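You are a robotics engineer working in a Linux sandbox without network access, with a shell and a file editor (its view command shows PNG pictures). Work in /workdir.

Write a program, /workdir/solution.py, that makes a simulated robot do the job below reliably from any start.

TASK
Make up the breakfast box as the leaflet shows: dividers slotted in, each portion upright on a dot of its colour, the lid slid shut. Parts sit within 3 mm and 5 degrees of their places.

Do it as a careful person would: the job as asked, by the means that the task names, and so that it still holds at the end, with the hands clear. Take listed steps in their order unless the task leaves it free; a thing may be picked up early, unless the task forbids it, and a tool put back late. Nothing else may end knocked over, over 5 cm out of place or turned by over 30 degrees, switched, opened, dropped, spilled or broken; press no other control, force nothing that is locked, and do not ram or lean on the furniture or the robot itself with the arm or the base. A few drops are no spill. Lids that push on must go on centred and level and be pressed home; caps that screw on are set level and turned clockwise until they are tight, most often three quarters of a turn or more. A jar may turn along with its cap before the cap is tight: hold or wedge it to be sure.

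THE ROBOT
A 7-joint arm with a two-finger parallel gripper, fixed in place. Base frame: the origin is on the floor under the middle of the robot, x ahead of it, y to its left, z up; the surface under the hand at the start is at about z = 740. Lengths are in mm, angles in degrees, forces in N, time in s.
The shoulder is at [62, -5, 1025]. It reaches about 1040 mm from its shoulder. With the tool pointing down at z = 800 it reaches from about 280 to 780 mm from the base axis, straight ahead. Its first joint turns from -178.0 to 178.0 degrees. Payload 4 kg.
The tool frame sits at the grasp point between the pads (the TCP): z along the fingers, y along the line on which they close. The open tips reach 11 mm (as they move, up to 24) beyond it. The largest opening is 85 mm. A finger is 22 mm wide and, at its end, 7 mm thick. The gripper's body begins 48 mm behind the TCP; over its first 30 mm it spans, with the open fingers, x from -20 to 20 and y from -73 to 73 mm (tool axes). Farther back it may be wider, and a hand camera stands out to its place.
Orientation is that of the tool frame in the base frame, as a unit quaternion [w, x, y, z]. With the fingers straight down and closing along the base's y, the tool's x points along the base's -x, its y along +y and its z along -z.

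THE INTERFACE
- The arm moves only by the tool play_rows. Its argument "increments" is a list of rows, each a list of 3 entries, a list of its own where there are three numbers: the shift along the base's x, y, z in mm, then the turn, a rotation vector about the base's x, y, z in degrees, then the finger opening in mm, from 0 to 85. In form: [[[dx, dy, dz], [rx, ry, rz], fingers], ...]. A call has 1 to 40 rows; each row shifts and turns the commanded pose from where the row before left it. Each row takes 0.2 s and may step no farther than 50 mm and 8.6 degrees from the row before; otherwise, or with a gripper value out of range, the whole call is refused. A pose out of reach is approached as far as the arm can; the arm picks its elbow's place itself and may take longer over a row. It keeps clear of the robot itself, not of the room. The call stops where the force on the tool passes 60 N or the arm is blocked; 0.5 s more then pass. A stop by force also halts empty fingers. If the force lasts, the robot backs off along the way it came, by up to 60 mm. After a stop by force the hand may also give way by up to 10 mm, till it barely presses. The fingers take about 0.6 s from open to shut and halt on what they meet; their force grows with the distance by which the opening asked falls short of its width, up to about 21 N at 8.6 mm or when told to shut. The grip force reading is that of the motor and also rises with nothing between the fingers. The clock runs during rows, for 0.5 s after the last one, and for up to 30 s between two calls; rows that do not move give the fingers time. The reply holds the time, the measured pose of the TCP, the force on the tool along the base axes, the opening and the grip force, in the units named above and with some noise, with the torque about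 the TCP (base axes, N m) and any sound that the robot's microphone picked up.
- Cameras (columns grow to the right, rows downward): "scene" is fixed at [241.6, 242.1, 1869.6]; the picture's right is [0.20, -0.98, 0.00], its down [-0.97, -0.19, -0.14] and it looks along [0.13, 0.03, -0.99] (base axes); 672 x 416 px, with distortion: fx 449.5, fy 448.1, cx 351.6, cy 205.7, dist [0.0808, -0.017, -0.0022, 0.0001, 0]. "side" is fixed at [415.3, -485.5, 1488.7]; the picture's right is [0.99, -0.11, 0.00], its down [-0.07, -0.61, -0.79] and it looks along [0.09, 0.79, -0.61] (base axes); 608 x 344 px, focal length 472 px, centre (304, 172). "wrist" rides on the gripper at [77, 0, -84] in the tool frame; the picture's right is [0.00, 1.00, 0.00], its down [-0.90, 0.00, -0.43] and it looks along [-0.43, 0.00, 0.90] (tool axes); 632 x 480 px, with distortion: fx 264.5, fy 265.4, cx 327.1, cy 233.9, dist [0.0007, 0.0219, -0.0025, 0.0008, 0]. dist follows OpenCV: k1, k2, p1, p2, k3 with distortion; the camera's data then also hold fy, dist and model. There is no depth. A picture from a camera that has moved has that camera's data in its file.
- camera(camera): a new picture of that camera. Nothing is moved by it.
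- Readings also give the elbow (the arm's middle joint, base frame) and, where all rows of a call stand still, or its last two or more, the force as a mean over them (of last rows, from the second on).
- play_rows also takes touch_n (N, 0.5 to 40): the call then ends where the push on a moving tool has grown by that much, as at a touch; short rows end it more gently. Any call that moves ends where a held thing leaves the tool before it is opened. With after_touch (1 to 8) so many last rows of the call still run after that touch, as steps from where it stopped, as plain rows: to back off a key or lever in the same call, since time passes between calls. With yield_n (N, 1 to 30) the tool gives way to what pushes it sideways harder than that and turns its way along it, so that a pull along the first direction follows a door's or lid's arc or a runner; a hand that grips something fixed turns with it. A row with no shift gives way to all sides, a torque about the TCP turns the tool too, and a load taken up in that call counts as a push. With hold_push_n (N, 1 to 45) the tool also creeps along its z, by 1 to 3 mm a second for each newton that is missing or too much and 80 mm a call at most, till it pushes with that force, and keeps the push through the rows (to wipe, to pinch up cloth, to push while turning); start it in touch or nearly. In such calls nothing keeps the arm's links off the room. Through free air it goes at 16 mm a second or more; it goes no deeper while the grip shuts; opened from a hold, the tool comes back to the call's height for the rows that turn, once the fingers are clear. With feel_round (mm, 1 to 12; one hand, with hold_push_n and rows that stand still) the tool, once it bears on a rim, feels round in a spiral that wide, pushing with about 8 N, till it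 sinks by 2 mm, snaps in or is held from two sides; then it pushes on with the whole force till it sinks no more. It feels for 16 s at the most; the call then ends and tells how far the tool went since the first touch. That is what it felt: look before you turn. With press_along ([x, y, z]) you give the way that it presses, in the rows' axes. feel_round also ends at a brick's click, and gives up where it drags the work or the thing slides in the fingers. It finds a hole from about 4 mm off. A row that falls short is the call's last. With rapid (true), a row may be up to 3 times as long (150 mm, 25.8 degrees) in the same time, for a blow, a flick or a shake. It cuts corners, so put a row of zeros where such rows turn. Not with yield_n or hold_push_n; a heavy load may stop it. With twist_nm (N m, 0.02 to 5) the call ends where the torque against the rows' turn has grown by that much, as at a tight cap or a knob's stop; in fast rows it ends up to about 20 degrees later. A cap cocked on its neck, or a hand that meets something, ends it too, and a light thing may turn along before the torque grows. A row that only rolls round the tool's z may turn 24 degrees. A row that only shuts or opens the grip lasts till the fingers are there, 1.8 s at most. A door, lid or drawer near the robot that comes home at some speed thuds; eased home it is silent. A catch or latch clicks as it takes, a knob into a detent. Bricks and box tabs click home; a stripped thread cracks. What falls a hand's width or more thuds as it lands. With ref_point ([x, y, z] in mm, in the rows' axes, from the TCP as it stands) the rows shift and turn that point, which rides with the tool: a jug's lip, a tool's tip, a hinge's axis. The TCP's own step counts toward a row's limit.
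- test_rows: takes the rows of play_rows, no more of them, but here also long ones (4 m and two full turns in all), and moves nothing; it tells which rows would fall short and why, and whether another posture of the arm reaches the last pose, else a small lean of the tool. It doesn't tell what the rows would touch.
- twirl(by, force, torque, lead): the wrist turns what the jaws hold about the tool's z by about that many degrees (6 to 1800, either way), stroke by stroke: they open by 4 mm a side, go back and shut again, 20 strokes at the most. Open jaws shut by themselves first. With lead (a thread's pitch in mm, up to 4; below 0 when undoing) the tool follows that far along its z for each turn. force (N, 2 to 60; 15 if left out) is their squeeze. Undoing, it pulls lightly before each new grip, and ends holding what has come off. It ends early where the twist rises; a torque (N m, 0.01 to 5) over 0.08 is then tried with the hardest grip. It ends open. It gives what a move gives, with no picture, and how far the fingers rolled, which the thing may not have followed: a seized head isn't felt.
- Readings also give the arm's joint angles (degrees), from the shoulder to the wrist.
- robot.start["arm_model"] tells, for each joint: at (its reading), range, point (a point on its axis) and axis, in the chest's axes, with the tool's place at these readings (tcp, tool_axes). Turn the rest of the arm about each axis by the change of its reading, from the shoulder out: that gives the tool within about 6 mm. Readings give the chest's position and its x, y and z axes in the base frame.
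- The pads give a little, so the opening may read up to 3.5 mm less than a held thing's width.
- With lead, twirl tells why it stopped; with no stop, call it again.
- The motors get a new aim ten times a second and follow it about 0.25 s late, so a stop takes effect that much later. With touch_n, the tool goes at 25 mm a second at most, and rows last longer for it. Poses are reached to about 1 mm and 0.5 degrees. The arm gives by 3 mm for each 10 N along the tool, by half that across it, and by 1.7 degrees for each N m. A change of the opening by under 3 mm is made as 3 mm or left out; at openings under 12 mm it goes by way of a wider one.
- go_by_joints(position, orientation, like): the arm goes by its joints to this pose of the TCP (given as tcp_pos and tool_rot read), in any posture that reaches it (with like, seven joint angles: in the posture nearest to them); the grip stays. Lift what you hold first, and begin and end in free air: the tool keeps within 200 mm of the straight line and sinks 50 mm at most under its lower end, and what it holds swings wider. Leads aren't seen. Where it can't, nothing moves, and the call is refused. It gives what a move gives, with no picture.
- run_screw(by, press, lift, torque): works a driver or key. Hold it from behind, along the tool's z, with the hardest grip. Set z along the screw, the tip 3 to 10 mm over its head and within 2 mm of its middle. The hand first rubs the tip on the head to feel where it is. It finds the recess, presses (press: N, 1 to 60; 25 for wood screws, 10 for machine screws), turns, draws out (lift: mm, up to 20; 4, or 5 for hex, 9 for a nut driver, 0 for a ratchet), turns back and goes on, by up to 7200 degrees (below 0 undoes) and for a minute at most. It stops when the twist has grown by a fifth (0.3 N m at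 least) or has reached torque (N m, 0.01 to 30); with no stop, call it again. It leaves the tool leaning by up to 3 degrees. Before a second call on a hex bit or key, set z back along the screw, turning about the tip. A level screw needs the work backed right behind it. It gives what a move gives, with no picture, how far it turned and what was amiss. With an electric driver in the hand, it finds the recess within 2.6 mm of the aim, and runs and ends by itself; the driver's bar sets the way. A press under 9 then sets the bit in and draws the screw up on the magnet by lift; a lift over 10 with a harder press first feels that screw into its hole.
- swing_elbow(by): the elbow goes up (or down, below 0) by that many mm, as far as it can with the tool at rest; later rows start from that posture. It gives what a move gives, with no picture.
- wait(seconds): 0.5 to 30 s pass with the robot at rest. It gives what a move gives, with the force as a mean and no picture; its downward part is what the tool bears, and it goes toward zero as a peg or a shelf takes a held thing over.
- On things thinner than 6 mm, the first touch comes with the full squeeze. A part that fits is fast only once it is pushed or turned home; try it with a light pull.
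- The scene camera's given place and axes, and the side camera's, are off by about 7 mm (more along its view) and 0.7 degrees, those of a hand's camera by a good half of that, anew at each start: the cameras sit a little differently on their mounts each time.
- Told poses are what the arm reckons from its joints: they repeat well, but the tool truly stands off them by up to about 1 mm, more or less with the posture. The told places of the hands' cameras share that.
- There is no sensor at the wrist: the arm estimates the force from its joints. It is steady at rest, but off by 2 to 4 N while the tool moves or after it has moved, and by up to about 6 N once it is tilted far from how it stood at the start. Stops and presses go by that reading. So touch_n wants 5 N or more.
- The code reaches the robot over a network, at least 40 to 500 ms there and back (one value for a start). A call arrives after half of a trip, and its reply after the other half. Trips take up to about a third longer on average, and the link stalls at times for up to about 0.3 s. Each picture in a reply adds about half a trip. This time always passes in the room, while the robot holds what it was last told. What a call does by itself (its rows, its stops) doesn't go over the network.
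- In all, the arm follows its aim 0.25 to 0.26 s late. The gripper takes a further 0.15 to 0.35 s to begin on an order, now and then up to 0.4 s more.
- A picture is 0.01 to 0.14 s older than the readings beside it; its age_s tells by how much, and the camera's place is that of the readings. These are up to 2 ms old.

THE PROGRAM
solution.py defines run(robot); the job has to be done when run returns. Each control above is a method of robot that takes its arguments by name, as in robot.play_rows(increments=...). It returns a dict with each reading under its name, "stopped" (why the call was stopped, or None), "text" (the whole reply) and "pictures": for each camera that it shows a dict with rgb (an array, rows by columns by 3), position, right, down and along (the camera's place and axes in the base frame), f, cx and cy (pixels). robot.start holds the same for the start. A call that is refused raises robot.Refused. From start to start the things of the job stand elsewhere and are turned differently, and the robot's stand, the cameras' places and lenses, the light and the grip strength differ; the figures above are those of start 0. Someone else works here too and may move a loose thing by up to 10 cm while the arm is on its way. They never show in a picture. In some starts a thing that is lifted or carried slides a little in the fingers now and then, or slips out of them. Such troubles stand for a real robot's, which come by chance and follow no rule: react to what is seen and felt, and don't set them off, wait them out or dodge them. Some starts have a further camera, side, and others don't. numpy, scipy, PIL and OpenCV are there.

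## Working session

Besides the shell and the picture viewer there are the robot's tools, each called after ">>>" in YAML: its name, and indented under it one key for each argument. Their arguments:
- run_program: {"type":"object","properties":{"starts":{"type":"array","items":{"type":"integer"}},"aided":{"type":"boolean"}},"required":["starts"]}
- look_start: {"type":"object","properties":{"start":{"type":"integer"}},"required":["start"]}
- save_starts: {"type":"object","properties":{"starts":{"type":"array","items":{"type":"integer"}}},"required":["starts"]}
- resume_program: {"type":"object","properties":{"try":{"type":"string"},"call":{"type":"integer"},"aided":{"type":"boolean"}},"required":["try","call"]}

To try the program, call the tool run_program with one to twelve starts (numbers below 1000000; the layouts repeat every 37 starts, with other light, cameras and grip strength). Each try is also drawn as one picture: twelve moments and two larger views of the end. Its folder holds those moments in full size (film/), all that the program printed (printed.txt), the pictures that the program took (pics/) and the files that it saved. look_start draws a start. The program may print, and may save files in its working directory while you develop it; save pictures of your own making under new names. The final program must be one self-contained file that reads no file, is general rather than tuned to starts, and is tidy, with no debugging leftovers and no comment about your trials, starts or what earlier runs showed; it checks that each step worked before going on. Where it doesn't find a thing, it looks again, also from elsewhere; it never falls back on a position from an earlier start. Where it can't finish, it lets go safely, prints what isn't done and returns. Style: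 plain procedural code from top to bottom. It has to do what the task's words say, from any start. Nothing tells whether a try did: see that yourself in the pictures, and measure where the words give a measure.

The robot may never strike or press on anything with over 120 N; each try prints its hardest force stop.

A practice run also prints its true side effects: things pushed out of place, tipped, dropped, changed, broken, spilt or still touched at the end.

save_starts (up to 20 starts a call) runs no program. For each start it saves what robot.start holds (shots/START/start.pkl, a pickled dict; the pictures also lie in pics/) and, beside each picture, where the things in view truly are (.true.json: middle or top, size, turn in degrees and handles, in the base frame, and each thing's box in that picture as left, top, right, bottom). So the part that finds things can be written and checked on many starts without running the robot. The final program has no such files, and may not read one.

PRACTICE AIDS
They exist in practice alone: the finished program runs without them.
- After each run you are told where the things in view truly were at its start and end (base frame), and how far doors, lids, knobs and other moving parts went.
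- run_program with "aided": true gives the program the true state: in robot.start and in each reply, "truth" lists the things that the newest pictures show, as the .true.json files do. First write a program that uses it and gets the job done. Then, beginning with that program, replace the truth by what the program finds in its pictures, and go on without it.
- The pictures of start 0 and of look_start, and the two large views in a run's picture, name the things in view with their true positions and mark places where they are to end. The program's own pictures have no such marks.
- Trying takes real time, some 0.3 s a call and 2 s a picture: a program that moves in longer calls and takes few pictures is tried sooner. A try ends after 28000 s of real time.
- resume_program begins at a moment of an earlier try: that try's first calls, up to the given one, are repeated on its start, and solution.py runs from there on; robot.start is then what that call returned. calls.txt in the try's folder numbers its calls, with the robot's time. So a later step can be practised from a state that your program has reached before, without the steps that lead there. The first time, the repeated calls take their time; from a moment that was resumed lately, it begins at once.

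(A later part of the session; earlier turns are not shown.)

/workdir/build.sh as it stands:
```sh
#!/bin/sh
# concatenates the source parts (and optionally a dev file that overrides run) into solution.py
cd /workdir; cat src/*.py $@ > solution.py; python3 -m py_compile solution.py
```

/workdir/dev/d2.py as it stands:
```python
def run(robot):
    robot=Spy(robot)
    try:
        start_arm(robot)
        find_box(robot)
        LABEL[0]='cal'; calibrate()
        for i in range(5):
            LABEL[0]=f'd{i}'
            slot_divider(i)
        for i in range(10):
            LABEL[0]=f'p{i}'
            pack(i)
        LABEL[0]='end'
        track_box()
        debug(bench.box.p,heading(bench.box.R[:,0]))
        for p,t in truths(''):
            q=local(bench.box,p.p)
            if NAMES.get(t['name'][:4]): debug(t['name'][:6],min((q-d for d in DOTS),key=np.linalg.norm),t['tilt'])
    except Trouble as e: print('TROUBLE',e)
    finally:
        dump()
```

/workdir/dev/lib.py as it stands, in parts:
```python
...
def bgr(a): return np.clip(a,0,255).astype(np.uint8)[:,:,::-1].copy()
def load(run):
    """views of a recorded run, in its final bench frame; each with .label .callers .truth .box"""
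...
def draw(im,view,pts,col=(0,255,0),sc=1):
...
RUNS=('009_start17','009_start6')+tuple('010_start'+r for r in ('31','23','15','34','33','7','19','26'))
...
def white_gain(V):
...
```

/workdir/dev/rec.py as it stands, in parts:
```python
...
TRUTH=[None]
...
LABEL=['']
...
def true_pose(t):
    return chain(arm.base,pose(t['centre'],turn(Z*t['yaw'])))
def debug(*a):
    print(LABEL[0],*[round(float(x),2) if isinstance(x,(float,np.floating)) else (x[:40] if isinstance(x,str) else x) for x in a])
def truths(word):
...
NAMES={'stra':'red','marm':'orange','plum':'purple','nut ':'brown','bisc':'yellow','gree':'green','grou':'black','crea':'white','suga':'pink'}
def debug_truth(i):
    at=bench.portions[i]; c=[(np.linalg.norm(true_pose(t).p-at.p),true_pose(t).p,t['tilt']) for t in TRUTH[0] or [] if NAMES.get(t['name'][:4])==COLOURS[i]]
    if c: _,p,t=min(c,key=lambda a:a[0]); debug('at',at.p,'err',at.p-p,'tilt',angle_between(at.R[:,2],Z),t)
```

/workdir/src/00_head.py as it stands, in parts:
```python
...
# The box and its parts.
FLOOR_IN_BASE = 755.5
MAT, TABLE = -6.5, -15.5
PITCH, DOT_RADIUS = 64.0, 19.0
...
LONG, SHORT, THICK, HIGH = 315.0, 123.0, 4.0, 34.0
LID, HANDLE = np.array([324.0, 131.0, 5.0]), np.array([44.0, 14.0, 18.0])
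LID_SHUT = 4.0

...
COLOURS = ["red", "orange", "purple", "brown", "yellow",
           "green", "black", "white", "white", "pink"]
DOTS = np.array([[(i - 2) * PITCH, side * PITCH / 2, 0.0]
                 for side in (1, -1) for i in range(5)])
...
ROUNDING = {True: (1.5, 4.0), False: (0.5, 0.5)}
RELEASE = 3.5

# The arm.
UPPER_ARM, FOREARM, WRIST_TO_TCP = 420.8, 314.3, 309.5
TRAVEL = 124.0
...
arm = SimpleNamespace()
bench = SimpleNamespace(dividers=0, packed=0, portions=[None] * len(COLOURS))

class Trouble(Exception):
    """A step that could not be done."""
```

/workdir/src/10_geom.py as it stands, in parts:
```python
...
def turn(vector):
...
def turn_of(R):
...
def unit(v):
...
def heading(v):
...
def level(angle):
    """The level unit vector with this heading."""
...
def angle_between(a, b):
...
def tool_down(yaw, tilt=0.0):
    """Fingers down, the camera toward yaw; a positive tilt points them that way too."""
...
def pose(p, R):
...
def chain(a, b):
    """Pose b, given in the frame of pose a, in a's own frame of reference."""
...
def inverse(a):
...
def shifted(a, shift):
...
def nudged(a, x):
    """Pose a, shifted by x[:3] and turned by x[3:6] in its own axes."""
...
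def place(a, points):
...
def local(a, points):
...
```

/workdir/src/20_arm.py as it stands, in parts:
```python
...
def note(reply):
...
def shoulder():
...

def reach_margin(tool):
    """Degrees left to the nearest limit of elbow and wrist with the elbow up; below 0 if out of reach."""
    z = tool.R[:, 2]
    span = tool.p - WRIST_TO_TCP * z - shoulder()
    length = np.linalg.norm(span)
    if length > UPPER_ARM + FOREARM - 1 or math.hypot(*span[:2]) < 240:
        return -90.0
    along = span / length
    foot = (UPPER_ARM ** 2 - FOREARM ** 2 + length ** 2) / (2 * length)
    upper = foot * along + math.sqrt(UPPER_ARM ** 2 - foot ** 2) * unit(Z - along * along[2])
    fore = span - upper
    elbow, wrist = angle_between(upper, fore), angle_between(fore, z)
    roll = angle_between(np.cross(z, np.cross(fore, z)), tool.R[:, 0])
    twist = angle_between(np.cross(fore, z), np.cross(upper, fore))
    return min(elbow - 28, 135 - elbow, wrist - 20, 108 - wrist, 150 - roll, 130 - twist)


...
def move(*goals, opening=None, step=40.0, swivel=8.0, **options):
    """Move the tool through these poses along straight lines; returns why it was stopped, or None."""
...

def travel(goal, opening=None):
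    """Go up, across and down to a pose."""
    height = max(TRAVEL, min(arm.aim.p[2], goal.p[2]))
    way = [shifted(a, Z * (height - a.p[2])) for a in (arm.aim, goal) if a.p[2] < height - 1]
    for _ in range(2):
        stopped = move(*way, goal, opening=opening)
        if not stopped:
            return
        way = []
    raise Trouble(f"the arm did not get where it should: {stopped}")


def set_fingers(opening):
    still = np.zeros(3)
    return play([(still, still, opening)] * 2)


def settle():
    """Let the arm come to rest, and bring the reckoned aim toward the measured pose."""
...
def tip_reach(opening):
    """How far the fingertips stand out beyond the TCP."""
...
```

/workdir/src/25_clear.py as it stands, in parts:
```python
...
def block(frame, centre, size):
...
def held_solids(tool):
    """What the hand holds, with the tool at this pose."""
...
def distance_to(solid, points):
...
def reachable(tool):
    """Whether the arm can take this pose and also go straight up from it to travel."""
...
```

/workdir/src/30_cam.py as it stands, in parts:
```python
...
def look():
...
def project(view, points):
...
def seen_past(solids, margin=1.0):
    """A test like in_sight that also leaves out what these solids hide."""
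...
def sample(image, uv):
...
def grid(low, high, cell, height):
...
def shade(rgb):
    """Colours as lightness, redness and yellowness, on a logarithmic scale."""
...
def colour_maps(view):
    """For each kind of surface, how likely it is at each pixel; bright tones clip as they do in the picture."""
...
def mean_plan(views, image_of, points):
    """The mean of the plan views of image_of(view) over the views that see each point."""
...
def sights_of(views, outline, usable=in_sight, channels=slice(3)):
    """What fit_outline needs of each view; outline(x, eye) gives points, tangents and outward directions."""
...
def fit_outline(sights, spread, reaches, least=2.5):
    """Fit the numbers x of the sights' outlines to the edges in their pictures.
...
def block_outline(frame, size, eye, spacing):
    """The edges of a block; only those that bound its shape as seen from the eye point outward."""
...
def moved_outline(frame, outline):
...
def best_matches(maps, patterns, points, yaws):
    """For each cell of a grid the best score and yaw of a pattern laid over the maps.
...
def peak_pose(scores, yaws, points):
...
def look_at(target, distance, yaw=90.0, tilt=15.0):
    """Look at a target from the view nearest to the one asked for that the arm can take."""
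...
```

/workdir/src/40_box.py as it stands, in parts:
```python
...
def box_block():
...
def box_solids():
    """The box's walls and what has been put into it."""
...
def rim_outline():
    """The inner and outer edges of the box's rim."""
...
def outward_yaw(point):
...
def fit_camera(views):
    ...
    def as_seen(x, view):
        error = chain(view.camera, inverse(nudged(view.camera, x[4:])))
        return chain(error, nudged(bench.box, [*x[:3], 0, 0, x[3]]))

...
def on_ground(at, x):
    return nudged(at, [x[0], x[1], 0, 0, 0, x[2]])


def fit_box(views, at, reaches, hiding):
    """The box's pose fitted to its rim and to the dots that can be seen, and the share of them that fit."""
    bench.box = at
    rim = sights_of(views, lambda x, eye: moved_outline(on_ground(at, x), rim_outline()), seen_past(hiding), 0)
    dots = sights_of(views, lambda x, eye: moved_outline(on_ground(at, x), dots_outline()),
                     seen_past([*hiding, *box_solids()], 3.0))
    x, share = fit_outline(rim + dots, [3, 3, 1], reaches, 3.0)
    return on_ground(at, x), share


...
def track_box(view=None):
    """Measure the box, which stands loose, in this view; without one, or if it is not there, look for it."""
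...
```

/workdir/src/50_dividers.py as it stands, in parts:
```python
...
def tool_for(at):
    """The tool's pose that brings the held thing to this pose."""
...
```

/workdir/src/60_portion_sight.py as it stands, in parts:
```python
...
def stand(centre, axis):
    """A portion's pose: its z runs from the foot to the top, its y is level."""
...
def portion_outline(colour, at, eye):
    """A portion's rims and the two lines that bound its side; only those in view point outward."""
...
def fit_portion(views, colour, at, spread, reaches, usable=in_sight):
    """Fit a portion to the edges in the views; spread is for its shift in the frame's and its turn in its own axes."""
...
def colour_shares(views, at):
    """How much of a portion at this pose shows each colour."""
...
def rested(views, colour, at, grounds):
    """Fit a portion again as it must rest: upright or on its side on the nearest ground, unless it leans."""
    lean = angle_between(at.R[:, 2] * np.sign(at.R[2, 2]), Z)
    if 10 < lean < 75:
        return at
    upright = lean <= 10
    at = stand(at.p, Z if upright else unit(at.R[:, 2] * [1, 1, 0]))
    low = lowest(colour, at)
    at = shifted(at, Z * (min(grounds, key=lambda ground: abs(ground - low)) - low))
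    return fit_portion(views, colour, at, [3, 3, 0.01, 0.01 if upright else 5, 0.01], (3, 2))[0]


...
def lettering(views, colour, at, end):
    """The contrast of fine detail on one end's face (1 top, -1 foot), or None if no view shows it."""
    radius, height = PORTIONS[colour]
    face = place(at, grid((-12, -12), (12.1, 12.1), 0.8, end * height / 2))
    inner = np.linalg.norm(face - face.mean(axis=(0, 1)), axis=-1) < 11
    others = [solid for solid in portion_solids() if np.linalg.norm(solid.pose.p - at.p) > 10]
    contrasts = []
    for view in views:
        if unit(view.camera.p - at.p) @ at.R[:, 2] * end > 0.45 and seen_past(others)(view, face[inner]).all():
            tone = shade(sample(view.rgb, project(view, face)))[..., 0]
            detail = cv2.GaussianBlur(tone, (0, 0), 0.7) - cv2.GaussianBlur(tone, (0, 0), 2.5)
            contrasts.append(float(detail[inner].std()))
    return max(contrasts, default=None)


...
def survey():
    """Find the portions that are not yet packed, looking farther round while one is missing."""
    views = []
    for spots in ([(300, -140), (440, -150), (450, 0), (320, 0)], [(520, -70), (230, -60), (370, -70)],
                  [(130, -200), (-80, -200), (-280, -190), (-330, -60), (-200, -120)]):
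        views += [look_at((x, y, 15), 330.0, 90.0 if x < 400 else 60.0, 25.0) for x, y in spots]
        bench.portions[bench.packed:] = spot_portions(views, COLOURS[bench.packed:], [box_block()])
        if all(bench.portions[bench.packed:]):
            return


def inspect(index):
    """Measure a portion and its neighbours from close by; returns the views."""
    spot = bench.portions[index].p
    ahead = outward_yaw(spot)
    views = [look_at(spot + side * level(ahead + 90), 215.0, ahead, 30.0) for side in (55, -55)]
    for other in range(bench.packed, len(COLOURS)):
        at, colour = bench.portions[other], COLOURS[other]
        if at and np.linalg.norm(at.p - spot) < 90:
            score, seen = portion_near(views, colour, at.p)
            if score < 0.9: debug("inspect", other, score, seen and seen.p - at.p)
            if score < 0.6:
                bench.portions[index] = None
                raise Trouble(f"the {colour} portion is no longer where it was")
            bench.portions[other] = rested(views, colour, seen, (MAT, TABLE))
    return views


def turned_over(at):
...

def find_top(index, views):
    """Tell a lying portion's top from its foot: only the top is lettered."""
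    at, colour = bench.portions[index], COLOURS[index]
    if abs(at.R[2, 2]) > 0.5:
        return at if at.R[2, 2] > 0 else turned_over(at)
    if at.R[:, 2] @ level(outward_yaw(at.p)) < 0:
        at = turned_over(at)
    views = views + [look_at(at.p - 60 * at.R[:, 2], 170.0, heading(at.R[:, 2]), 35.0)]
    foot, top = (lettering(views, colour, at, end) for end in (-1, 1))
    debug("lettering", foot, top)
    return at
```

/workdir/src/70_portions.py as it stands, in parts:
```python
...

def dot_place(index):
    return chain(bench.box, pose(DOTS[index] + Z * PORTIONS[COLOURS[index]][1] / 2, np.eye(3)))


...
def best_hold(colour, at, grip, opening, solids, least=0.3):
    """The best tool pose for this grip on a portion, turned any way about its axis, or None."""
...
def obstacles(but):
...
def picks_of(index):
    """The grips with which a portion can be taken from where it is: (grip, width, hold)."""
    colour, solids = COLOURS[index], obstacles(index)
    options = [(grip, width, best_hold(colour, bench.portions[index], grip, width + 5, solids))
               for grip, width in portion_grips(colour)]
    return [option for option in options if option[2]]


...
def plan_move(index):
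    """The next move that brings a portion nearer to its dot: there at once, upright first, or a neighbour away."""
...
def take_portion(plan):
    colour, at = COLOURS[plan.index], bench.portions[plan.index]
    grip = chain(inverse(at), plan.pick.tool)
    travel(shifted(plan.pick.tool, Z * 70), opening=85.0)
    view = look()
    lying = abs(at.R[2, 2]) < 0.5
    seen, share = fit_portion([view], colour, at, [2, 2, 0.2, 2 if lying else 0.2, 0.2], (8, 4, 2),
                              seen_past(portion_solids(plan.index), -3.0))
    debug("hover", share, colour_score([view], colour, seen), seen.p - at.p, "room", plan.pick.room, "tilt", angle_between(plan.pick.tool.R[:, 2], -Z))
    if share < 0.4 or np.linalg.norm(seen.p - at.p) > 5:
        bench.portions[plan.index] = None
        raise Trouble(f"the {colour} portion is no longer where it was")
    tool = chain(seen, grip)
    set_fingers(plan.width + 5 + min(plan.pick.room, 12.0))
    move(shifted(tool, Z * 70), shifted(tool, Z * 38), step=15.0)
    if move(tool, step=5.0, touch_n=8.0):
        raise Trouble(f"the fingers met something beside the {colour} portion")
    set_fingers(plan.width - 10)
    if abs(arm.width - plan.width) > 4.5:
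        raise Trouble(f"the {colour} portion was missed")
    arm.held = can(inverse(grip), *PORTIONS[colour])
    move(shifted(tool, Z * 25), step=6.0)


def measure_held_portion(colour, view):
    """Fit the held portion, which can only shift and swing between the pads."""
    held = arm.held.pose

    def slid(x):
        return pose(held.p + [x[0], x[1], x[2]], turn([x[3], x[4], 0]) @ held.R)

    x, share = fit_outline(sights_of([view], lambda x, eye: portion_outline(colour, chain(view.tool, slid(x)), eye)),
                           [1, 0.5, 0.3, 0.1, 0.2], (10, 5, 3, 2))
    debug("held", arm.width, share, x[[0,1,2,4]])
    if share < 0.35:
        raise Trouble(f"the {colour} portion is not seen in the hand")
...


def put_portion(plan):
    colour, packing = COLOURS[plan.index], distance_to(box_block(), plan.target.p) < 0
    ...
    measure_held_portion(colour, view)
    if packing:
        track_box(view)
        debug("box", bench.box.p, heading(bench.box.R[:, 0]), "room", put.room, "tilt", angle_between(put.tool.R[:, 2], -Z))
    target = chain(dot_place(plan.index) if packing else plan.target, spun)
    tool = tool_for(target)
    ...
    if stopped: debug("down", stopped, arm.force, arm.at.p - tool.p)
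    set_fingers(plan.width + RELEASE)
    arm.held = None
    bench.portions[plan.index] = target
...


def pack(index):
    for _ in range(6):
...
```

```bash
cd /workdir; python3 - <<'E'
p='src/00_head.py'; s=open(p).read()
s=s.replace("MAT, TABLE = -6.5, -15.5","MAT, TABLE = -6.0, -15.0").replace("FLOOR_IN_BASE = 755.5","FLOOR_IN_BASE = 755.2")
s=s.replace("bench = SimpleNamespace(dividers=0, packed=0, portions=[None] * len(COLOURS))","bench = SimpleNamespace(dividers=0, packed=0, portions=[None] * len(COLOURS), marks={}, handled=set())")
open(p,'w').write(s)

p='src/20_arm.py'; s=open(p).read()
old=s[s.index("def reach_margin("):s.index("    elbow, wrist = angle_between")]
new='''def raised_arm(tool):
    """The upper arm and the forearm as vectors, with the elbow at its highest; None if out of reach."""
    span = tool.p - WRIST_TO_TCP * tool.R[:, 2] - shoulder()
    length = np.linalg.norm(span)
    if length > UPPER_ARM + FOREARM - 1 or math.hypot(*span[:2]) < 240:
        return None
    along = span / length
    foot = (UPPER_ARM ** 2 - FOREARM ** 2 + length ** 2) / (2 * length)
    upper = foot * along + math.sqrt(UPPER_ARM ** 2 - foot ** 2) * unit(Z - along * along[2])
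    return upper, span - upper


def reach_margin(tool):
    """Degrees left to the nearest limit of elbow and wrist with the elbow up; below 0 if out of reach."""
    z, links = tool.R[:, 2], raised_arm(tool)
    if links is None:
        return -90.0
    upper, fore = links
'''
s=s.replace(old,new)
old=s[s.index("def travel("):s.index("def set_fingers")]
new='''def raise_elbow():
    """Keep the elbow up, away from the furniture."""
    links = raised_arm(arm.aim)
    if links:
        sag = (shoulder() + links[0] - place(arm.base, arm.reading["elbow"]))[2]
        if sag > 12:
            note(arm.robot.swing_elbow(by=float(sag)))
            debug("elbow", sag, (shoulder() + links[0] - place(arm.base, arm.reading["elbow"])))


def travel(goal, opening=None):
    """Go up, across and down to a pose."""
    height = max(TRAVEL, min(arm.aim.p[2], goal.p[2]))
    way = [shifted(a, Z * (height - a.p[2])) for a in (arm.aim, goal) if a.p[2] < height - 1]
    if np.linalg.norm(goal.p - arm.aim.p) < 12:
        way = []
    stopped = move(*way, goal, opening=opening)
    if stopped:
        raise Trouble(f"the arm did not get where it should: {stopped}")
    raise_elbow()


'''
s=s.replace(old,new); open(p,'w').write(s)

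p='src/60_portion_sight.py'; s=open(p).read()
s=s.replace("at = stand(at.p, Z if upright else unit(at.R[:, 2] * [1, 1, 0]))","at = stand(at.p, unit(at.R[:, 2] * ([0, 0, 1] if upright else [1, 1, 0])))")
s=s.replace("tone = shade(sample(view.rgb, project(view, face)))[..., 0]","tone = np.log(sample(view.rgb, project(view, face))[..., :2] + 6).mean(axis=-1)")
s=s.replace('''    return max(contrasts, default=None)''','''    return contrasts''').replace("(1 top, -1 foot), or None if no view shows it.","(1 top, -1 foot) in each view that shows it.")
s=s.replace('''    views = []
    for spots in ([(300''','''    views, bench.marks = [], {}
    for spots in ([(300''')
s=s.replace('''            bench.portions[other] = rested(views, colour, seen, (MAT, TABLE))''','''            seen = seen if seen.R[:, 2] @ at.R[:, 2] > 0 else turned_over(seen)
            bench.portions[other] = rested(views, colour, seen, (MAT, TABLE))''')
old=s[s.index("def find_top("):]
new='''def find_top(index, views):
    """Tell a portion's top from its foot, unless it stands as it was found: only the top is lettered."""
    at, colour = bench.portions[index], COLOURS[index]
    if abs(at.R[2, 2]) < 0.5:
        away = at.R[:, 2] * np.sign(at.R[:, 2] @ (level(outward_yaw(at.p)) + 0.3 * X))
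        views = views + [look_at(at.p - 70 * away, 200.0, heading(away), 40.0)]
    elif colour not in bench.handled:
        bench.portions[index] = at if at.R[2, 2] > 0 else turned_over(at)
        return
    foot, top = (known + lettering(views, colour, at, end)
                 for known, end in zip(bench.marks.get(index, ([], [])), (-1, 1)))
    debug("lettering", np.round(foot, 3).tolist(), np.round(top, 3).tolist())
    if max(foot, default=PLAIN) > max(top, default=PLAIN):
        bench.portions[index], foot, top = turned_over(at), top, foot
    bench.marks[index] = foot, top


'''
s=s.replace(old,new); open(p,'w').write(s)
s=open('src/00_head.py').read().replace("RELEASE = 3.5","RELEASE = 3.5\nPLAIN = 0.024"); open('src/00_head.py','w').write(s)

p='src/70_portions.py'; s=open(p).read()
s=s.replace('''    set_fingers(plan.width - 10)
''','''    bench.handled.add(colour)
    set_fingers(plan.width - 10)
''')
old=s[s.index("def pack("):]
new='''def miss_from_dot(index):
    """Measure from above how far a portion that was put into the box stands from its dot."""
    colour = COLOURS[index]
    travel(shifted(arm.aim, Z * (TRAVEL - arm.aim.p[2])), opening=arm.opening)
    set_fingers(85.0)
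    view = look()
    track_box(view)
    at, share = fit_portion([view], colour, dot_place(index), [3, 3, 0.01, 0.01, 0.01], (8, 4, 2, 2),
                            seen_past(box_solids()))
    debug("check", share, colour_shares([view], at)[colour], local(dot_place(index), at.p))
    if share < 0.4:
        bench.portions[index] = None
        raise Trouble(f"the {colour} portion is not seen on its dot")
    bench.portions[index] = at
    return np.linalg.norm(at.p - dot_place(index).p)


def pack(index):
    for _ in range(6):
        if not bench.portions[index]:
            survey()
        if not bench.portions[index]:
            raise Trouble(f"the {COLOURS[index]} portion was not found")
        if distance_to(box_block(), bench.portions[index].p) > 0:
            find_top(index, inspect(index))
        debug_truth(index)
        plan = plan_move(index)
        take_portion(plan)
        put_portion(plan)
        if distance_to(box_block(), plan.target.p) < 0 and miss_from_dot(index) < 2.0:
            bench.packed += 1
            return
    raise Trouble(f"the {COLOURS[index]} portion could not be packed")


'''
s=s.replace(old,new)
s=s.replace('''    debug("held", arm''','''    if share < 0.55 or np.linalg.norm(x) > 1.3: debug("held", arm''').replace('''        debug("box", bench.box.p, heading(bench.box.R[:, 0]), "room", put.room, "tilt", angle_between(put.tool.R[:, 2], -Z))\n''','')
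s=s.replace('''    debug("hover", share''','''    if share < 0.55 or plan.pick.room < 4 or np.linalg.norm(seen.p - at.p) > 2: debug("hover", share''')
open(p,'w').write(s)
p='dev/rec.py'; s=open(p).read()
s=s.replace("    if c: _,p,t=min(c,key=lambda a:a[0]); debug(","    if c: _,p,t=min(c,key=lambda a:a[0])\n    if c and (np.linalg.norm(at.p-p)>2 or t or at.R[2,2]<0.99): debug(")
open(p,'w').write(s)
E
cat > src/80_lid.py <<'E'
# ----------------------------------------------------------------- the lid

def lid_handle(at):
    return block(at, Z * (LID[2] + HANDLE[2]) / 2, HANDLE)


def fit_lid(views, at, spread, reaches, hiding=()):
    """Fit the lid's plate and handle to the edges in the views; spread is for its shift and turn in its own axes."""
    plate = sights_of(views, lambda x, eye: block_outline(nudged(at, x), LID, eye, 6.0), seen_past(hiding))
    handle = sights_of(views, lambda x, eye: block_outline(lid_handle(nudged(at, x)).pose, HANDLE, eye, 3.0))
    x, share = fit_outline(plate + handle, spread, reaches)
    return nudged(at, x), share


def spot_lid(views):
    """The pose of the lid where it lies outside the box, or None."""
    points = grid((-480, -330), (560, 100), 4.0, MAT + LID[2])
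    walnut = mean_plan(views, lambda view: colour_maps(view)["brown"], points + Z * (HANDLE[2] - 4))
    wood = mean_plan(views, lambda view: colour_maps(view)["wood"], points)
    mat = mean_plan(views, lambda view: colour_maps(view)["mat"], points)
    border, _, outward = block_outline(pose(np.zeros(3), np.eye(3)), LID * [1, 1, 0.001], Z * 1e4, 25.0)
    border, outward = border[outward[:, 2] > 0, :2], outward[outward[:, 2] > 0, :2]
    weight = np.full(len(border), 1 / len(border))
    patterns = [np.array([(x, 0, 0.1) for x in np.linspace(-16, 16, 5)]), np.c_[border - 7 * outward, 0.5 * weight],
                np.r_[np.c_[border + 5 * outward, weight], np.c_[border - 5 * outward, -weight]]]
    at, score = peak_pose(*best_matches([walnut, wood, mat], patterns, points, np.arange(-90, 90, 2.0)), points)
    at, share = fit_lid(views, shifted(at, -Z * LID[2] / 2), [4, 4, 0.5, 0.1, 0.1, 2], (8, 4, 2), [box_block()])
    debug("lid", score, share, at.p, heading(at.R[:, 0]))
    return at if score > 0.6 and share > 0.5 else None


def find_lid():
    for x, y in ((0, -190), (250, -130), (-250, -170), (0, -190)):
        at = spot_lid([look_at((x + more, y, 0), 330.0, 90.0, 15.0) for more in (-40, 40)])
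        if at:
            return at
    raise Trouble("the lid was not found")


def lid_place(along, rise=0.0):
    """The lid in line with the box's grooves, its middle this far along."""
    return chain(bench.box, pose([along, 0, GROOVE + LID[2] / 2 + rise], np.eye(3)))


def lid_grip(at):
    """The tool's pose on the lid's handle, such that the arm can take it all the way."""
    for tilt, yaw in itertools.product(range(0, 50, 5), (0.0, 180.0)):
        R = tool_down(yaw, tilt)
        tip = Z * (LID[2] / 2 + 2.5 + 11 * math.sin(math.radians(tilt)))
        grip = pose(tip - R[:, 2] * (tip_reach(HANDLE[1]) - 0.15 * tilt), R)
        grip = shifted(grip, Z * (tip[2] - grip.p[2] - R[2, 2] * tip_reach(HANDLE[1])))
        if all(reach_margin(chain(frame, grip)) > 4 and reachable(chain(frame, grip))
               for frame in (at, lid_place(LID_START), lid_place(LID_SHUT))):
            return grip
    raise Trouble("the lid is out of reach")


def take_lid():
    at = find_lid()
    track_box()
    grip = lid_grip(at)
    travel(shifted(chain(at, grip), Z * 70), opening=85.0)
    seen, share = fit_lid([look()], at, [2, 2, 0.3, 0.01, 0.01, 0.5], (6, 3, 2), [box_block()])
    debug("hover", share, local(at, seen.p), turn_of(grip.R @ tool_down(0).T))
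    if share < 0.5:
        raise Trouble("the lid is no longer where it was")
    tool = chain(seen, grip)
    set_fingers(32.0)
    move(shifted(tool, Z * 70), shifted(tool, Z * 28), step=15.0)
    if move(tool, step=5.0, touch_n=8.0):
        raise Trouble("the fingers met something beside the lid's handle")
    set_fingers(0.0)
    debug("gripped", arm.width)
    if abs(arm.width - HANDLE[1]) > 4:
        raise Trouble("the lid's handle was missed")
    arm.held = block(inverse(grip), np.zeros(3), LID)
    measure_held_lid(look())
    move(shifted(tool, Z * 35), step=6.0)


def measure_held_lid(view):
    at = chain(view.tool, arm.held.pose)
    seen, share = fit_lid([view], at, [2, 1, 2, 1, 2, 1], (10, 5, 3, 2))
    debug("held", share, local(at, seen.p), turn_of(at.R.T @ seen.R) * 10)
    if share < 0.4:
        raise Trouble("the lid is not seen in the hand")
    arm.held.pose = chain(inverse(view.tool), seen)


def shut_lid():
    take_lid()
    beside = chain(bench.box, pose([LID_START, local(bench.box, arm.aim.p)[1], GROOVE + 5], np.eye(3)))
    move(tool_for(chain(pose(chain(arm.aim, arm.held.pose).p * [1, 1, 0] + Z * beside.p[2], bench.box.R), pose(np.zeros(3), np.eye(3)))),
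         tool_for(beside), tool_for(lid_place(LID_START, 2.2)), step=20.0)
    raise_elbow()
    measure_held_lid(look())
    move(tool_for(lid_place(LID_START, 2.2)))
    settle()
    debug("start", arm.force)
    for along, rise in ((320, 2.2), (308, 1.0), (280, 0.5), (200, 0.3), (100, 0.3), (20, 0.3), (LID_SHUT - 3, 0.3)):
        stopped = move(tool_for(lid_place(along, rise)), step=5.0, touch_n=25.0)
        settle()
        debug("slide", along, stopped, arm.force, arm.at.p - arm.aim.p)
        if along in (308, 280, 200):
            look()
    set_fingers(26.0)
    arm.held = None
    move(shifted(arm.aim, Z * 40), step=8.0)


E
sed -i 's/^LID_SHUT = 4.0/GROOVE, LID_START, LID_SHUT = 52.0, 338.0, 4.0/' src/00_head.py
python3 - <<'E'
p='/workdir/dev/d2.py'; s=open(p).read()
s=s.replace('''        LABEL[0]='end'
        track_box()
''','''        LABEL[0]='lid'; shut_lid()
        LABEL[0]='end'; look_at((0,0,50),280,90,15)
''')
a=s.index("        debug(bench.box.p"); b=s.index("    except")
s=s[:a]+"        report()\n"+s[b:]
open(p,'w').write(s)
open('/workdir/dev/rec.py','a').write('''
def report():
    if not TRUTH[0]: return
    D=[p for p,t in truths('divider')]
    if len(D)<5: return
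    c=np.mean([d.p for d in D],0)*[1,1,0]; S=sorted((d.p for d in D[1:]),key=lambda p:p[0]); B=pose(c,turn(Z*heading(3*(S[3]-S[0])+S[2]-S[1])))
    out=[]
    for p,t in truths(''):
        q=local(B,p.p)
        if NAMES.get(t['name'][:4]): e=min((q-d for d in DOTS),key=np.linalg.norm); out.append(f"{t['name'][:4]} {e[0]:.1f},{e[1]:.1f}"+(f" TILT {t['tilt']}" if t['tilt'] else ''))
        if 'lid' in t['name']: out.append(f'lid {q}')
    print('box',c,round(heading(B.R[:,0]),1),'; '.join(out))
''')
E
cd dev; cat > t24.py <<'E'
from lib import *
I=pose(np.zeros(3),np.eye(3))
for r in RUNS[2:]:
    V=load(r); bench.box=I; arm.gain=white_gain(V); arm.held=None
    T=[true_pose(t) for t in V[0].truth if 'lid' in t['name']][0]
    v=[v for v in V if v.label=='long'][0]
    at=spot_lid([v]); print('    true',T.p,heading(T.R[:,0]))
    x,sh=fit_outline(sights_of([v]+[v for v in V if v.label=='long'][1:],lambda x,eye:block_outline(nudged(lid_handle(at).pose,[*x[:3],0,0,0]),HANDLE+x[3:],eye,3.0)),[2]*6,(4,2,2)); print('    handle',x,sh)
g=lid_grip(at); print(g.p,turn_of(g.R@tool_down(0).T))
E
python3 t24.py; cd ..;  ./build.sh dev/rec.py dev/d2.py
```

```text
lid 1.34 0.85 [   0.1  -192.66   -3.72] 0.02
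    true [   0.52 -194.19    4.71] 0.03341705901338753Traceback (most recent call last):
  File "/workdir/dev/t24.py", line 8, in <module>
    x,sh=fit_outline(sights_of([v]+[v for v in V if v.label=='long'][1:],lambda x,eye:block_outline(nudged(lid_handle(at).pose,[*x[:3],0,0,0]),HANDLE+x[3:],eye,3.0)),[2]*6,(4,2,2)); print('    handle',x,sh)
         ~~~~~~~~~~~^^^^^^^^^^^^^^^^^^^^^^^^^^^^^^^^^^^^^^^^^^^^^^^^^^^^^^^^^^^^^^^^^^^^^^^^^^^^^^^^^^^^^^^^^^^^^^^^^^^^^^^^^^^^^^^^^^^^^^^^^^^^^^^^^^^^^^^^^^^^^^^^^^^^^^^^^^^^^^^^
  File "/workdir/src/30_cam.py", line 188, in fit_outline
    x = least_squares(residuals, x, x_scale=spread, max_nfev=12).x
        ~~~~~~~~~~~~~^^^^^^^^^^^^^^^^^^^^^^^^^^^^^^^^^^^^^^^^^^^
    return func(*args, **kwargs)
    result = trf(vector_fun.fun, vector_fun.jac, x0, f0, J0, lb, ub, ftol, xtol,
                 gtol, max_nfev, x_scale, loss_function, tr_solver,
                 tr_options.copy(), verbose, callback=callback_wrapped)
    return trf_no_bounds(
        fun, jac, x0, f0, J0, ftol, xtol, gtol, max_nfev, x_scale,
        loss_function, tr_solver, tr_options, verbose, callback=callback)
    f_new = fun(x_new)
    self._update_fun()
    ~~~~~~~~~~~~~~~~^^
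    self.f = self.fun_wrapped(xp_copy(self.x))
             ~~~~~~~~~~~~~~~~^^^^^^^^^^^^^^^^^
    return np.atleast_1d(self.fun(x))
                         ~~~~~~~~^^^
    return self.f(x, *self.args, **self.kwargs)
           ~~~~~~^^^^^^^^^^^^^^^^^^^^^^^^^^^^^^
  File "/workdir/src/30_cam.py", line 185, in residuals
    gaps, scale = misses(x), max(0.5, reach / 4)
                  ~~~~~~^^^
  File "/workdir/src/30_cam.py", line 181, in misses
    return np.concatenate([np.sum((project(view, outline(x, view.camera.p)[0]) - uv) * normals, axis=1)[ok]
                                   ~~~~~~~~~~~~~~~~~~~~~~~~~~~~~~~~~~~~~~~~~~~~^~~~
ValueError: operands could not be broadcast together with shapes (108,2) (104,2) 
```

```bash
cd /workdir/dev; cat > t24.py <<'E'
from lib import *
I=pose(np.zeros(3),np.eye(3))
def scaled(fr,size,x,eye):
    p,t,o=block_outline(I,size,local(fr,eye),3.0); return moved_outline(fr,(p*(size+x[3:])/size+x[:3],t,o))
for r in RUNS[2:]:
    V=load(r); bench.box=I; arm.gain=white_gain(V); arm.held=None
    T=[true_pose(t) for t in V[0].truth if 'lid' in t['name']][0]
    L=[v for v in V if v.label=='long']
    at=spot_lid(L[:1]); 
    x,sh=fit_outline(sights_of(L,lambda x,eye:scaled(lid_handle(at).pose,HANDLE,x,eye)),[2]*6,(4,2,2)); 
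    y,sh2=fit_outline(sights_of(L,lambda x,eye:scaled(at,LID,x,eye)),[2,2,.3,2,2,.1],(4,2,2)); print('    true',T.p,round(heading(T.R[:,0]),1),'handle',x,round(sh,2),'plate',y)
g=lid_grip(at); print(g.p,turn_of(g.R@tool_down(0).T))
E
python3 t24.py
```

```text
lid 1.34 0.85 [   0.1  -192.66   -3.72] 0.02
    true [   0.52 -194.19    4.71] 0.0 handle [-0.04 -0.2  -0.4   4.08  0.93 -0.63] 0.92 plate [-0.04  0.08 -0.09 -0.08 -0.38 -0.01]
lid 1.23 0.86 [ -30.62 -200.77   -3.84] 2.82
    true [ -30.34 -200.62    4.7 ] -177.2 handle [ 0.15 -0.24 -0.14  4.1   0.95  0.02] 0.93 plate [ 0.03  0.01  0.02 -0.3  -0.33 -0.01]
lid 1.38 0.88 [   2.13 -192.68   -3.76] 0.05
    true [   1.53 -193.17    5.54] 0.6 handle [-0.39 -0.85  1.93  4.46 -0.11  0.7 ] 0.79 plate [-0.08 -0.68  0.58 -0.71  0.95  0.02]
lid 1.39 0.9 [  -0.16 -192.89   -3.75] -0.01
    true [  -0.27 -193.61    5.08] -0.0 handle [ 0.06 -0.05  0.01  4.02  0.88 -0.06] 0.9 plate [ 0.02 -0.    0.01 -0.3  -0.23 -0.01]
lid 1.17 0.85 [   0.29 -192.71   -3.5 ] -0.03
    true [  -0.4  -194.01    4.89] 0.2 handle [ 0.14 -0.51 -0.31  4.    0.77 -0.38] 0.91 plate [ 0.09 -0.13  0.09 -0.41 -0.22 -0.01]
lid 1.32 0.88 [ -42.53 -198.9    -3.74] -0.62
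    true [ -42.24 -200.      4.71] -1.0 handle [ 0.6  -0.3  -0.11  3.89  0.83  0.08] 0.93 plate [ 0.31 -0.13 -0.02  0.03 -0.21 -0.02]
lid 1.26 0.9 [  -0.27 -192.62   -3.84] 0.02
    true [   0.36 -193.42    4.63] -0.1 handle [ 0.4  -0.35  1.35  4.27  0.74 -0.08] 0.92 plate [ 0.04 -0.35  0.48 -0.87 -0.02  0.01]
lid 1.31 0.83 [  -0.28 -192.49   -3.77] 0.03
    true [   0.28 -193.27    4.17] -0.1 handle [ 0.48 -0.28 -0.56  3.94  1.12 -0.38] 0.89 plate [ 0.07  0.07 -0.21 -0.13 -0.24 -0.02]
[ 0.    0.   28.67] [0. 0. 0.]
```

```bash
cd /workdir; sed -i 's/np.array(\[44.0, 14.0, 18.0\])/np.array([48.0, 15.0, 18.0])/' src/00_head.py; ./build.sh dev/rec.py dev/d2.py
```

```text
(no output)
```

>>> run_program:
  starts: [15]
  aided: true

```text
start 15: the program ran to its end; ended at 273 s after 174 calls; force stops 0; side effects: none; picture: runs/016_start15/film.png
truly, at the start (base frame, mm): long divider middle [406.0, 420.0, 770.0], turned -45.0 degrees; short divider middle [175.0, 688.0, 770.0], turned 45.0 degrees; short divider middle [204.0, 658.0, 770.0], turned 45.0 degrees; short divider middle [234.0, 629.0, 770.0], turned 45.0 degrees; short divider middle [264.0, 599.0, 770.0], turned 45.0 degrees; strawberry jam jar middle [726.0, 195.0, 772.0], turned -27.0 degrees; marmalade jar middle [712.0, 21.0, 759.0], turned -129.0 degrees; plum jam jar middle [662.0, 126.0, 772.0], turned 50.0 degrees; nut spread jar middle [537.0, 124.0, 772.0], turned -109.0 degrees; biscuit roll middle [682.0, 349.0, 772.0], turned 8.0 degrees; green tea tin middle [575.0, 57.0, 771.0], turned -145.0 degrees; ground coffee tin middle [742.0, 81.0, 762.0], turned -69.0 degrees; creamer tub middle [734.0, 305.0, 769.0], turned -126.0 degrees; creamer tub middle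 [764.0, 151.0, 769.0], turned -52.0 degrees; sugar drum middle [860.0, 176.0, 758.0], turned 50.0 degrees; sliding lid middle [339.0, 353.0, 760.0], turned -45.0 degrees
truly, at the end (base frame, mm): long divider middle [477.0, 490.0, 772.0], turned -45.0 degrees; short divider middle [455.0, 513.0, 772.0], turned 45.0 degrees; short divider middle [544.0, 423.0, 772.0], turned 45.0 degrees; short divider middle [499.0, 468.0, 772.0], turned 45.0 degrees; short divider middle [410.0, 558.0, 772.0], turned 45.0 degrees; strawberry jam jar middle [411.0, 604.0, 778.0], turned -12.0 degrees; marmalade jar middle [712.0, 21.0, 759.0], turned -129.0 degrees; plum jam jar middle [662.0, 126.0, 772.0], turned 50.0 degrees; nut spread jar middle [537.0, 124.0, 772.0], turned -109.0 degrees; biscuit roll middle [682.0, 349.0, 772.0], turned 8.0 degrees; green tea tin middle [575.0, 57.0, 771.0], turned -145.0 degrees; ground coffee tin middle [742.0, 81.0, 762.0], turned -69.0 degrees; creamer tub middle [734.0, 305.0, 769.0], turned -126.0 degrees; creamer tub middle [764.0, 151.0, 769.0], turned -52.0 degrees; sugar drum middle [860.0, 176.0, 758.0], turned 50.0 degrees; sliding lid middle [339.0, 353.0, 760.0], turned -45.0 degrees
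cal elbow 35.52 [42.3 12.5  4.5]
p0 check 0.7 0.73 [1. 2. 0.]
TROUBLE there is no way to take the red portion
```

```bash
cd /workdir; python3 - <<'E'
p='src/40_box.py'; s=open(p).read()
s=s.replace("return nudged(at, [x[0], x[1], 0, 0, 0, x[2]])","return nudged(at, [*x[:3], 0, 0, x[3]])")
s=s.replace("fit_outline(rim + dots, [3, 3, 1], reaches, 3.0)","fit_outline(rim + dots, [2, 2, 0.4, 0.7], reaches, 3.0)")
s=s.replace("nudged(bench.box, [*x[:3], 0, 0, x[3]])","on_ground(bench.box, x)")
open(p,'w').write(s)
p='src/70_portions.py'; s=open(p).read()
s=s.replace('''    colour, solids = COLOURS[index], obstacles(index)
    options = [(grip, width, best_hold(colour, bench.portions[index], grip, width + 5, solids))
''','''    colour, at, solids = COLOURS[index], bench.portions[index], obstacles(index)
    options = [(grip, width, best_hold(colour, at, grip, width + 5, solids, -2.5 if in_box(at) else 0.3))
''')
s=s.replace("def dot_place(","def in_box(at):\n    return distance_to(box_block(), at.p) < 0\n\n\ndef dot_place(")
s=s.replace("distance_to(box_block(), plan.target.p) < 0","in_box(plan.target)").replace("distance_to(box_block(), bench.portions[index].p) > 0","not in_box(bench.portions[index])")
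s=s.replace('''    set_fingers(plan.width + RELEASE)
    arm.held = None''','''    if packing:
        trim(plan.index)
    set_fingers(plan.width + RELEASE)
    arm.held = None''')
s=s.replace('''def put_portion(''','''def fit_on_dot(view, index):
    return fit_portion([view], COLOURS[index], dot_place(index), [3, 3, 0.01, 0.01, 0.01], (8, 4, 2, 2),
                       seen_past(box_solids()))


def trim(index):
    """Shift the portion that is still held, until it is seen to stand in the middle of its dot."""
    for _ in range(3):
        view, known = look(), bench.box
        bench.box, share = fit_box([view], known, (5, 3, 2), held_solids(view.tool))
        debug("trim box", share, local(known, bench.box.p), end=" ")
        if share < 0.4:
            bench.box = known
        at, share = fit_on_dot(view, index)
        miss = dot_place(index).p - at.p
        debug(share, -miss, arm.at.p - arm.aim.p)
        if share < 0.4 or not 0.9 < np.linalg.norm(miss) < 7:
            return
        move(shifted(arm.aim, Z * 2.5), shifted(arm.aim, Z * 2.5 + 0.8 * miss), shifted(arm.aim, 0.8 * miss))


def put_portion(''')
s=s.replace('''    at, share = fit_portion([view], colour, dot_place(index), [3, 3, 0.01, 0.01, 0.01], (8, 4, 2, 2),
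                            seen_past(box_solids()))
    debug("check"''','''    at, share = fit_on_dot(view, index)
    debug("check"''')
s=s.replace("set_fingers(plan.width + 5 + min(plan.pick.room, 12.0))","set_fingers(plan.width + 5 + np.clip(plan.pick.room, -1.0, 12.0))")
open(p,'w').write(s)
p='dev/rec.py'; s=open(p).read()
s=s.replace("def debug(*a):","def debug(*a,**k):").replace("else x) for x in a])","else x) for x in a],**k)")
open(p,'w').write(s)
p='dev/lib.py'; s=open(p).read()
s=s.replace("def debug(*a):","def debug(*a,**k):")
open(p,'w').write(s)
E
./build.sh dev/rec.py dev/d2.py
```

```text
(no output)
```

>>> run_program:
  starts: [15]
  aided: true

```text
start 15: the program ran to its end; ended at 294 s after 190 calls; force stops 0; side effects: bb box is still touched; picture: runs/017_start15/film.png
truly, at the start (base frame, mm): long divider middle [406.0, 420.0, 770.0], turned -45.0 degrees; short divider middle [175.0, 688.0, 770.0], turned 45.0 degrees; short divider middle [204.0, 658.0, 770.0], turned 45.0 degrees; short divider middle [234.0, 629.0, 770.0], turned 45.0 degrees; short divider middle [264.0, 599.0, 770.0], turned 45.0 degrees; strawberry jam jar middle [726.0, 195.0, 772.0], turned -27.0 degrees; marmalade jar middle [712.0, 21.0, 759.0], turned -129.0 degrees; plum jam jar middle [662.0, 126.0, 772.0], turned 50.0 degrees; nut spread jar middle [537.0, 124.0, 772.0], turned -109.0 degrees; biscuit roll middle [682.0, 349.0, 772.0], turned 8.0 degrees; green tea tin middle [575.0, 57.0, 771.0], turned -145.0 degrees; ground coffee tin middle [742.0, 81.0, 762.0], turned -69.0 degrees; creamer tub middle [734.0, 305.0, 769.0], turned -126.0 degrees; creamer tub middle [764.0, 151.0, 769.0], turned -52.0 degrees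; sugar drum middle [860.0, 176.0, 758.0], turned 50.0 degrees; sliding lid middle [339.0, 353.0, 760.0], turned -45.0 degrees
truly, at the end (base frame, mm): long divider middle [478.0, 493.0, 772.0], turned -46.0 degrees; short divider middle [411.0, 562.0, 772.0], turned 44.0 degrees; short divider middle [545.0, 423.0, 772.0], turned 44.0 degrees; short divider middle [500.0, 470.0, 772.0], turned 44.0 degrees; short divider middle [456.0, 516.0, 772.0], turned 44.0 degrees; strawberry jam jar middle [415.0, 609.0, 778.0], turned -13.0 degrees; marmalade jar middle [712.0, 21.0, 759.0], turned -129.0 degrees; plum jam jar middle [662.0, 126.0, 772.0], turned 50.0 degrees; nut spread jar middle [537.0, 124.0, 772.0], turned -109.0 degrees; biscuit roll middle [682.0, 349.0, 772.0], turned 8.0 degrees; green tea tin middle [575.0, 57.0, 771.0], turned -145.0 degrees; ground coffee tin middle [742.0, 81.0, 762.0], turned -69.0 degrees; creamer tub middle [734.0, 305.0, 769.0], turned -126.0 degrees; creamer tub middle [764.0, 151.0, 769.0], turned -52.0 degrees; sugar drum middle [860.0, 176.0, 758.0], turned 50.0 degrees; sliding lid middle [339.0, 353.0, 760.0], turned -45.0 degrees
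cal elbow 35.86 [40.9 13.1  4. ]
p0 trim box 0.61 [-0.3  0.8 -0.1] p0 0.54 [-0.4 -1.   0. ] [-0.3  0.   0.7]
p0 trim box 0.64 [ 0.2  1.3 -0.2] p0 0.47 [ 0.4 -2.1  0. ] [-0.   0.   0.4]
p0 trim box 0.66 [-0.3  0.5 -0.2] p0 0.58 [ 0.1 -2.5  0. ] [ 0.2 -0.8  0.3]
p0 check 0.58 0.73 [ 0.4  3.  -0. ]
p0 elbow 14.0 [-54.1 -10.9  12.9]
p0 hover 0.64 0.51 [-0.4  0.2 -0. ] room -1.83 tilt 15.0
   STOP play_rows stopped in row 5: the force on the tool changed by as much as was aske
TROUBLE the fingers met something beside the red portion
```

```bash
cd /workdir/dev; cat > t25.py <<'E'
from lib import *
V=load('017_start15'); bench.packed=0
P=[v for v in V if v.label=='p0']
ims=[]
for v in P:
    print(v.callers[1:3],v.tool.p,np.round(v.box.p,1),[ (true_pose(t).p,t['tilt']) for t in v.truth if 'straw' in t['name']], v.held and chain(v.tool,v.held.pose).p)
T=[v for v in P if 'trim' in v.callers or 'miss_from_dot' in v.callers]
for v in (T[0],T[2],T[3]):
    arm.held=v.held
    bench.box,sh=fit_box([v],v.box,(5,3,2),held_solids(v.tool)); a,s=fit_on_dot(v,0)
    im=cv2.resize(bgr(v.rgb),None,fx=2,fy=2,interpolation=cv2.INTER_CUBIC); o=portion_outline('red',a,v.camera.p); draw(im,v,o[0][o[2].any(1)&seen_past(box_solids())(v,o[0])],sc=2)
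    draw(im,v,place(bench.box,rim_outline()[0]),(255,0,255),sc=2)
    ims.append(im[150:800,400:900])
cv2.imwrite('/workdir/v/a.png',np.hstack(ims))
E
python3 t25.py
```

```text
['look_at', 'survey'] [ 300.09 -240.03  228.85] [ 0.5  0.8 -0.2] [(array([385.15, -26.95,  17.57]), 0)] None
['look_at', 'survey'] [ 390.23 -235.99  228.71] [ 0.5  0.8 -0.2] [(array([385.15, -26.95,  17.57]), 0)] None
['look_at', 'survey'] [400.44 -86.63 229.49] [ 0.5  0.8 -0.2] [(array([385.15, -26.95,  17.57]), 0)] None
['look_at', 'survey'] [320.35 -99.91 229.13] [ 0.5  0.8 -0.2] [(array([385.15, -26.95,  17.57]), 0)] None
['look_at', 'inspect'] [301.   -69.49 118.27] [ 0.5  0.8 -0.2] [(array([385.15, -26.95,  17.57]), 0)] None
['look_at', 'inspect'] [ 398.69 -121.31  118.37] [ 0.5  0.8 -0.2] [(array([385.15, -26.95,  17.57]), 0)] None
['take_portion', 'pack'] [385.53 -27.94 113.44] [ 0.5  0.8 -0.2] [(array([385.15, -26.95,  17.57]), 0)] None
['put_portion', 'pack'] [385.47 -28.19  68.36] [ 0.5  0.8 -0.2] [(array([385.15, -26.95,  42.57]), 0)] [384.83 -27.12  41.85]
['put_portion', 'pack'] [-128.02   31.64  124.5 ] [ 0.5  0.8 -0.2] [(array([-129.64,   32.87,   98.57]), 0)] [-128.55   32.57   97.89]
['trim', 'put_portion'] [-128.03   32.63   49.32] [ 0.   1.3 -0. ] [(array([-128.94,   33.59,   23.57]), 0)] [-128.6    33.61   22.8 ]
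['trim', 'put_portion'] [-127.29   33.01   49.47] [-0.3  2.1 -0.2] [(array([-128.94,   33.59,   23.57]), 0)] [-127.87   33.96   22.95]
['trim', 'put_portion'] [-127.5    33.54   49.21] [-0.1  3.4 -0.4] [(array([-128.24,   34.3 ,   23.57]), 0)] [-128.07   34.43   22.69]
['miss_from_dot', 'pack'] [-128.23   37.31  121.79] [-0.4  3.9 -0.5] [(array([-128.31,   39.96,   23.57]), 0)] None
['take_portion', 'pack'] [-124.05   40.36  118.05] [-0.5  2.2  0. ] [(array([-128.31,   39.96,   23.57]), 0)] None
```

View /workdir/v/a.png

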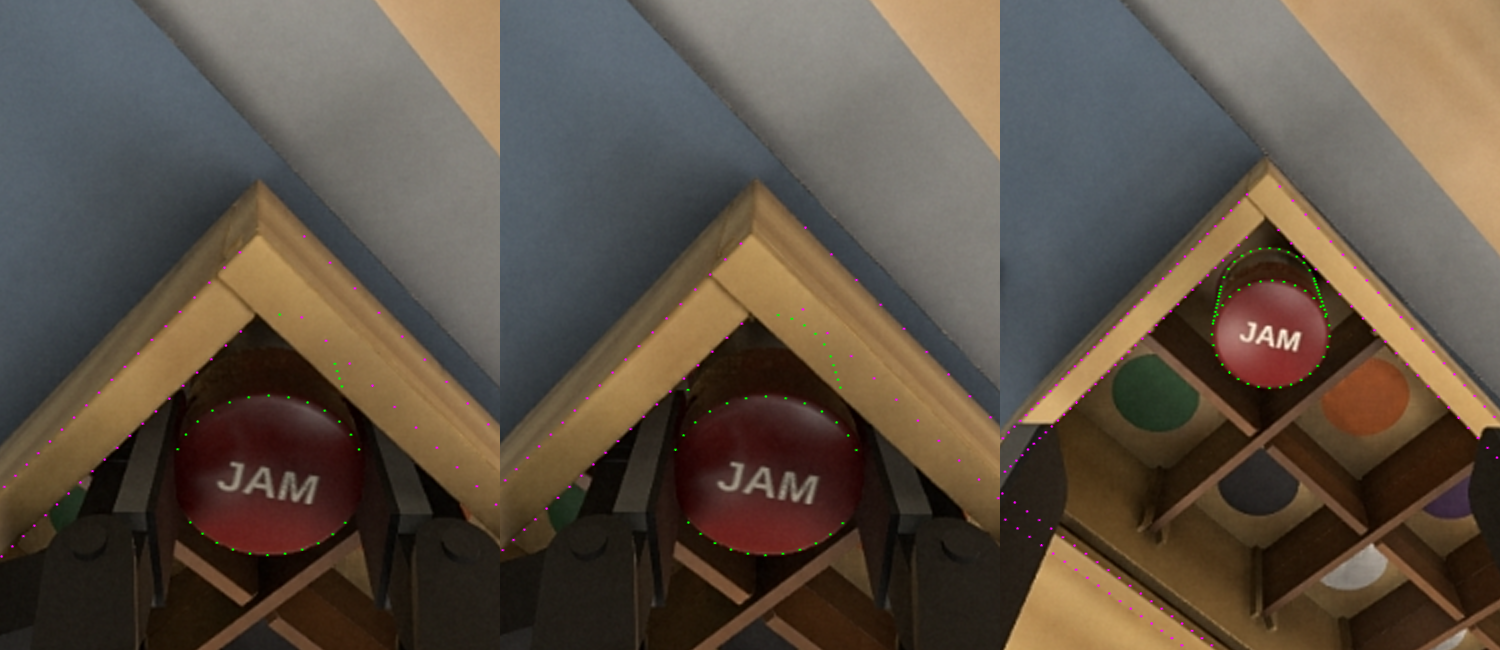

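```bash
cd /workdir/dev; cat > t26.py <<'E'
from lib import *
V=load(sys.argv[1])
P=[v for v in V if v.label==sys.argv[2]]
for v in P[-7:]:
    D=[true_pose(t).p for t in v.truth if 'divider' in t['name']]
    print(v.callers[1:3],np.round(v.tool.p,1),np.round(v.box.p,1),round(heading(v.box.R[:,0]),2),[np.round(d[:2],1).tolist() for d in sorted(D,key=lambda d:d[0])])
E
python3 t26.py 017_start15 p0
```

```text
['put_portion', 'pack'] [385.5 -28.2  68.4] [ 0.5  0.8 -0.2] 0.03 [[-96.0, -1.4], [-32.4, 0.8], [-0.6, 0.4], [32.0, 0.8], [95.6, 1.5]]
['put_portion', 'pack'] [-128.    31.6  124.5] [ 0.5  0.8 -0.2] 0.03 [[-96.0, -1.4], [-32.4, 0.8], [-0.6, 0.4], [32.0, 0.8], [95.6, 1.5]]
['trim', 'put_portion'] [-128.    32.6   49.3] [ 0.   1.3 -0. ] -0.03 [[-96.0, -1.4], [-32.4, 0.8], [-0.6, 0.4], [32.0, 0.8], [95.6, 1.5]]
['trim', 'put_portion'] [-127.3   33.    49.5] [-0.3  2.1 -0.2] -0.14 [[-96.0, -1.4], [-32.4, 0.8], [-0.6, 0.4], [32.0, 0.8], [95.6, 1.5]]
['trim', 'put_portion'] [-127.5   33.5   49.2] [-0.1  3.4 -0.4] -0.11 [[-96.7, -0.7], [-32.4, 0.8], [-0.6, 0.4], [31.2, 1.5], [95.6, 1.5]]
['miss_from_dot', 'pack'] [-128.2   37.3  121.8] [-0.4  3.9 -0.5] -0.17 [[-96.8, 3.5], [-33.1, 4.3], [-1.3, 3.9], [30.5, 3.6], [95.6, 2.9]]
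['take_portion', 'pack'] [-124.1   40.4  118.1] [-0.5  2.2  0. ] -1.09 [[-96.8, 3.5], [-33.1, 4.3], [-1.3, 3.9], [30.5, 3.6], [95.6, 2.9]]
```

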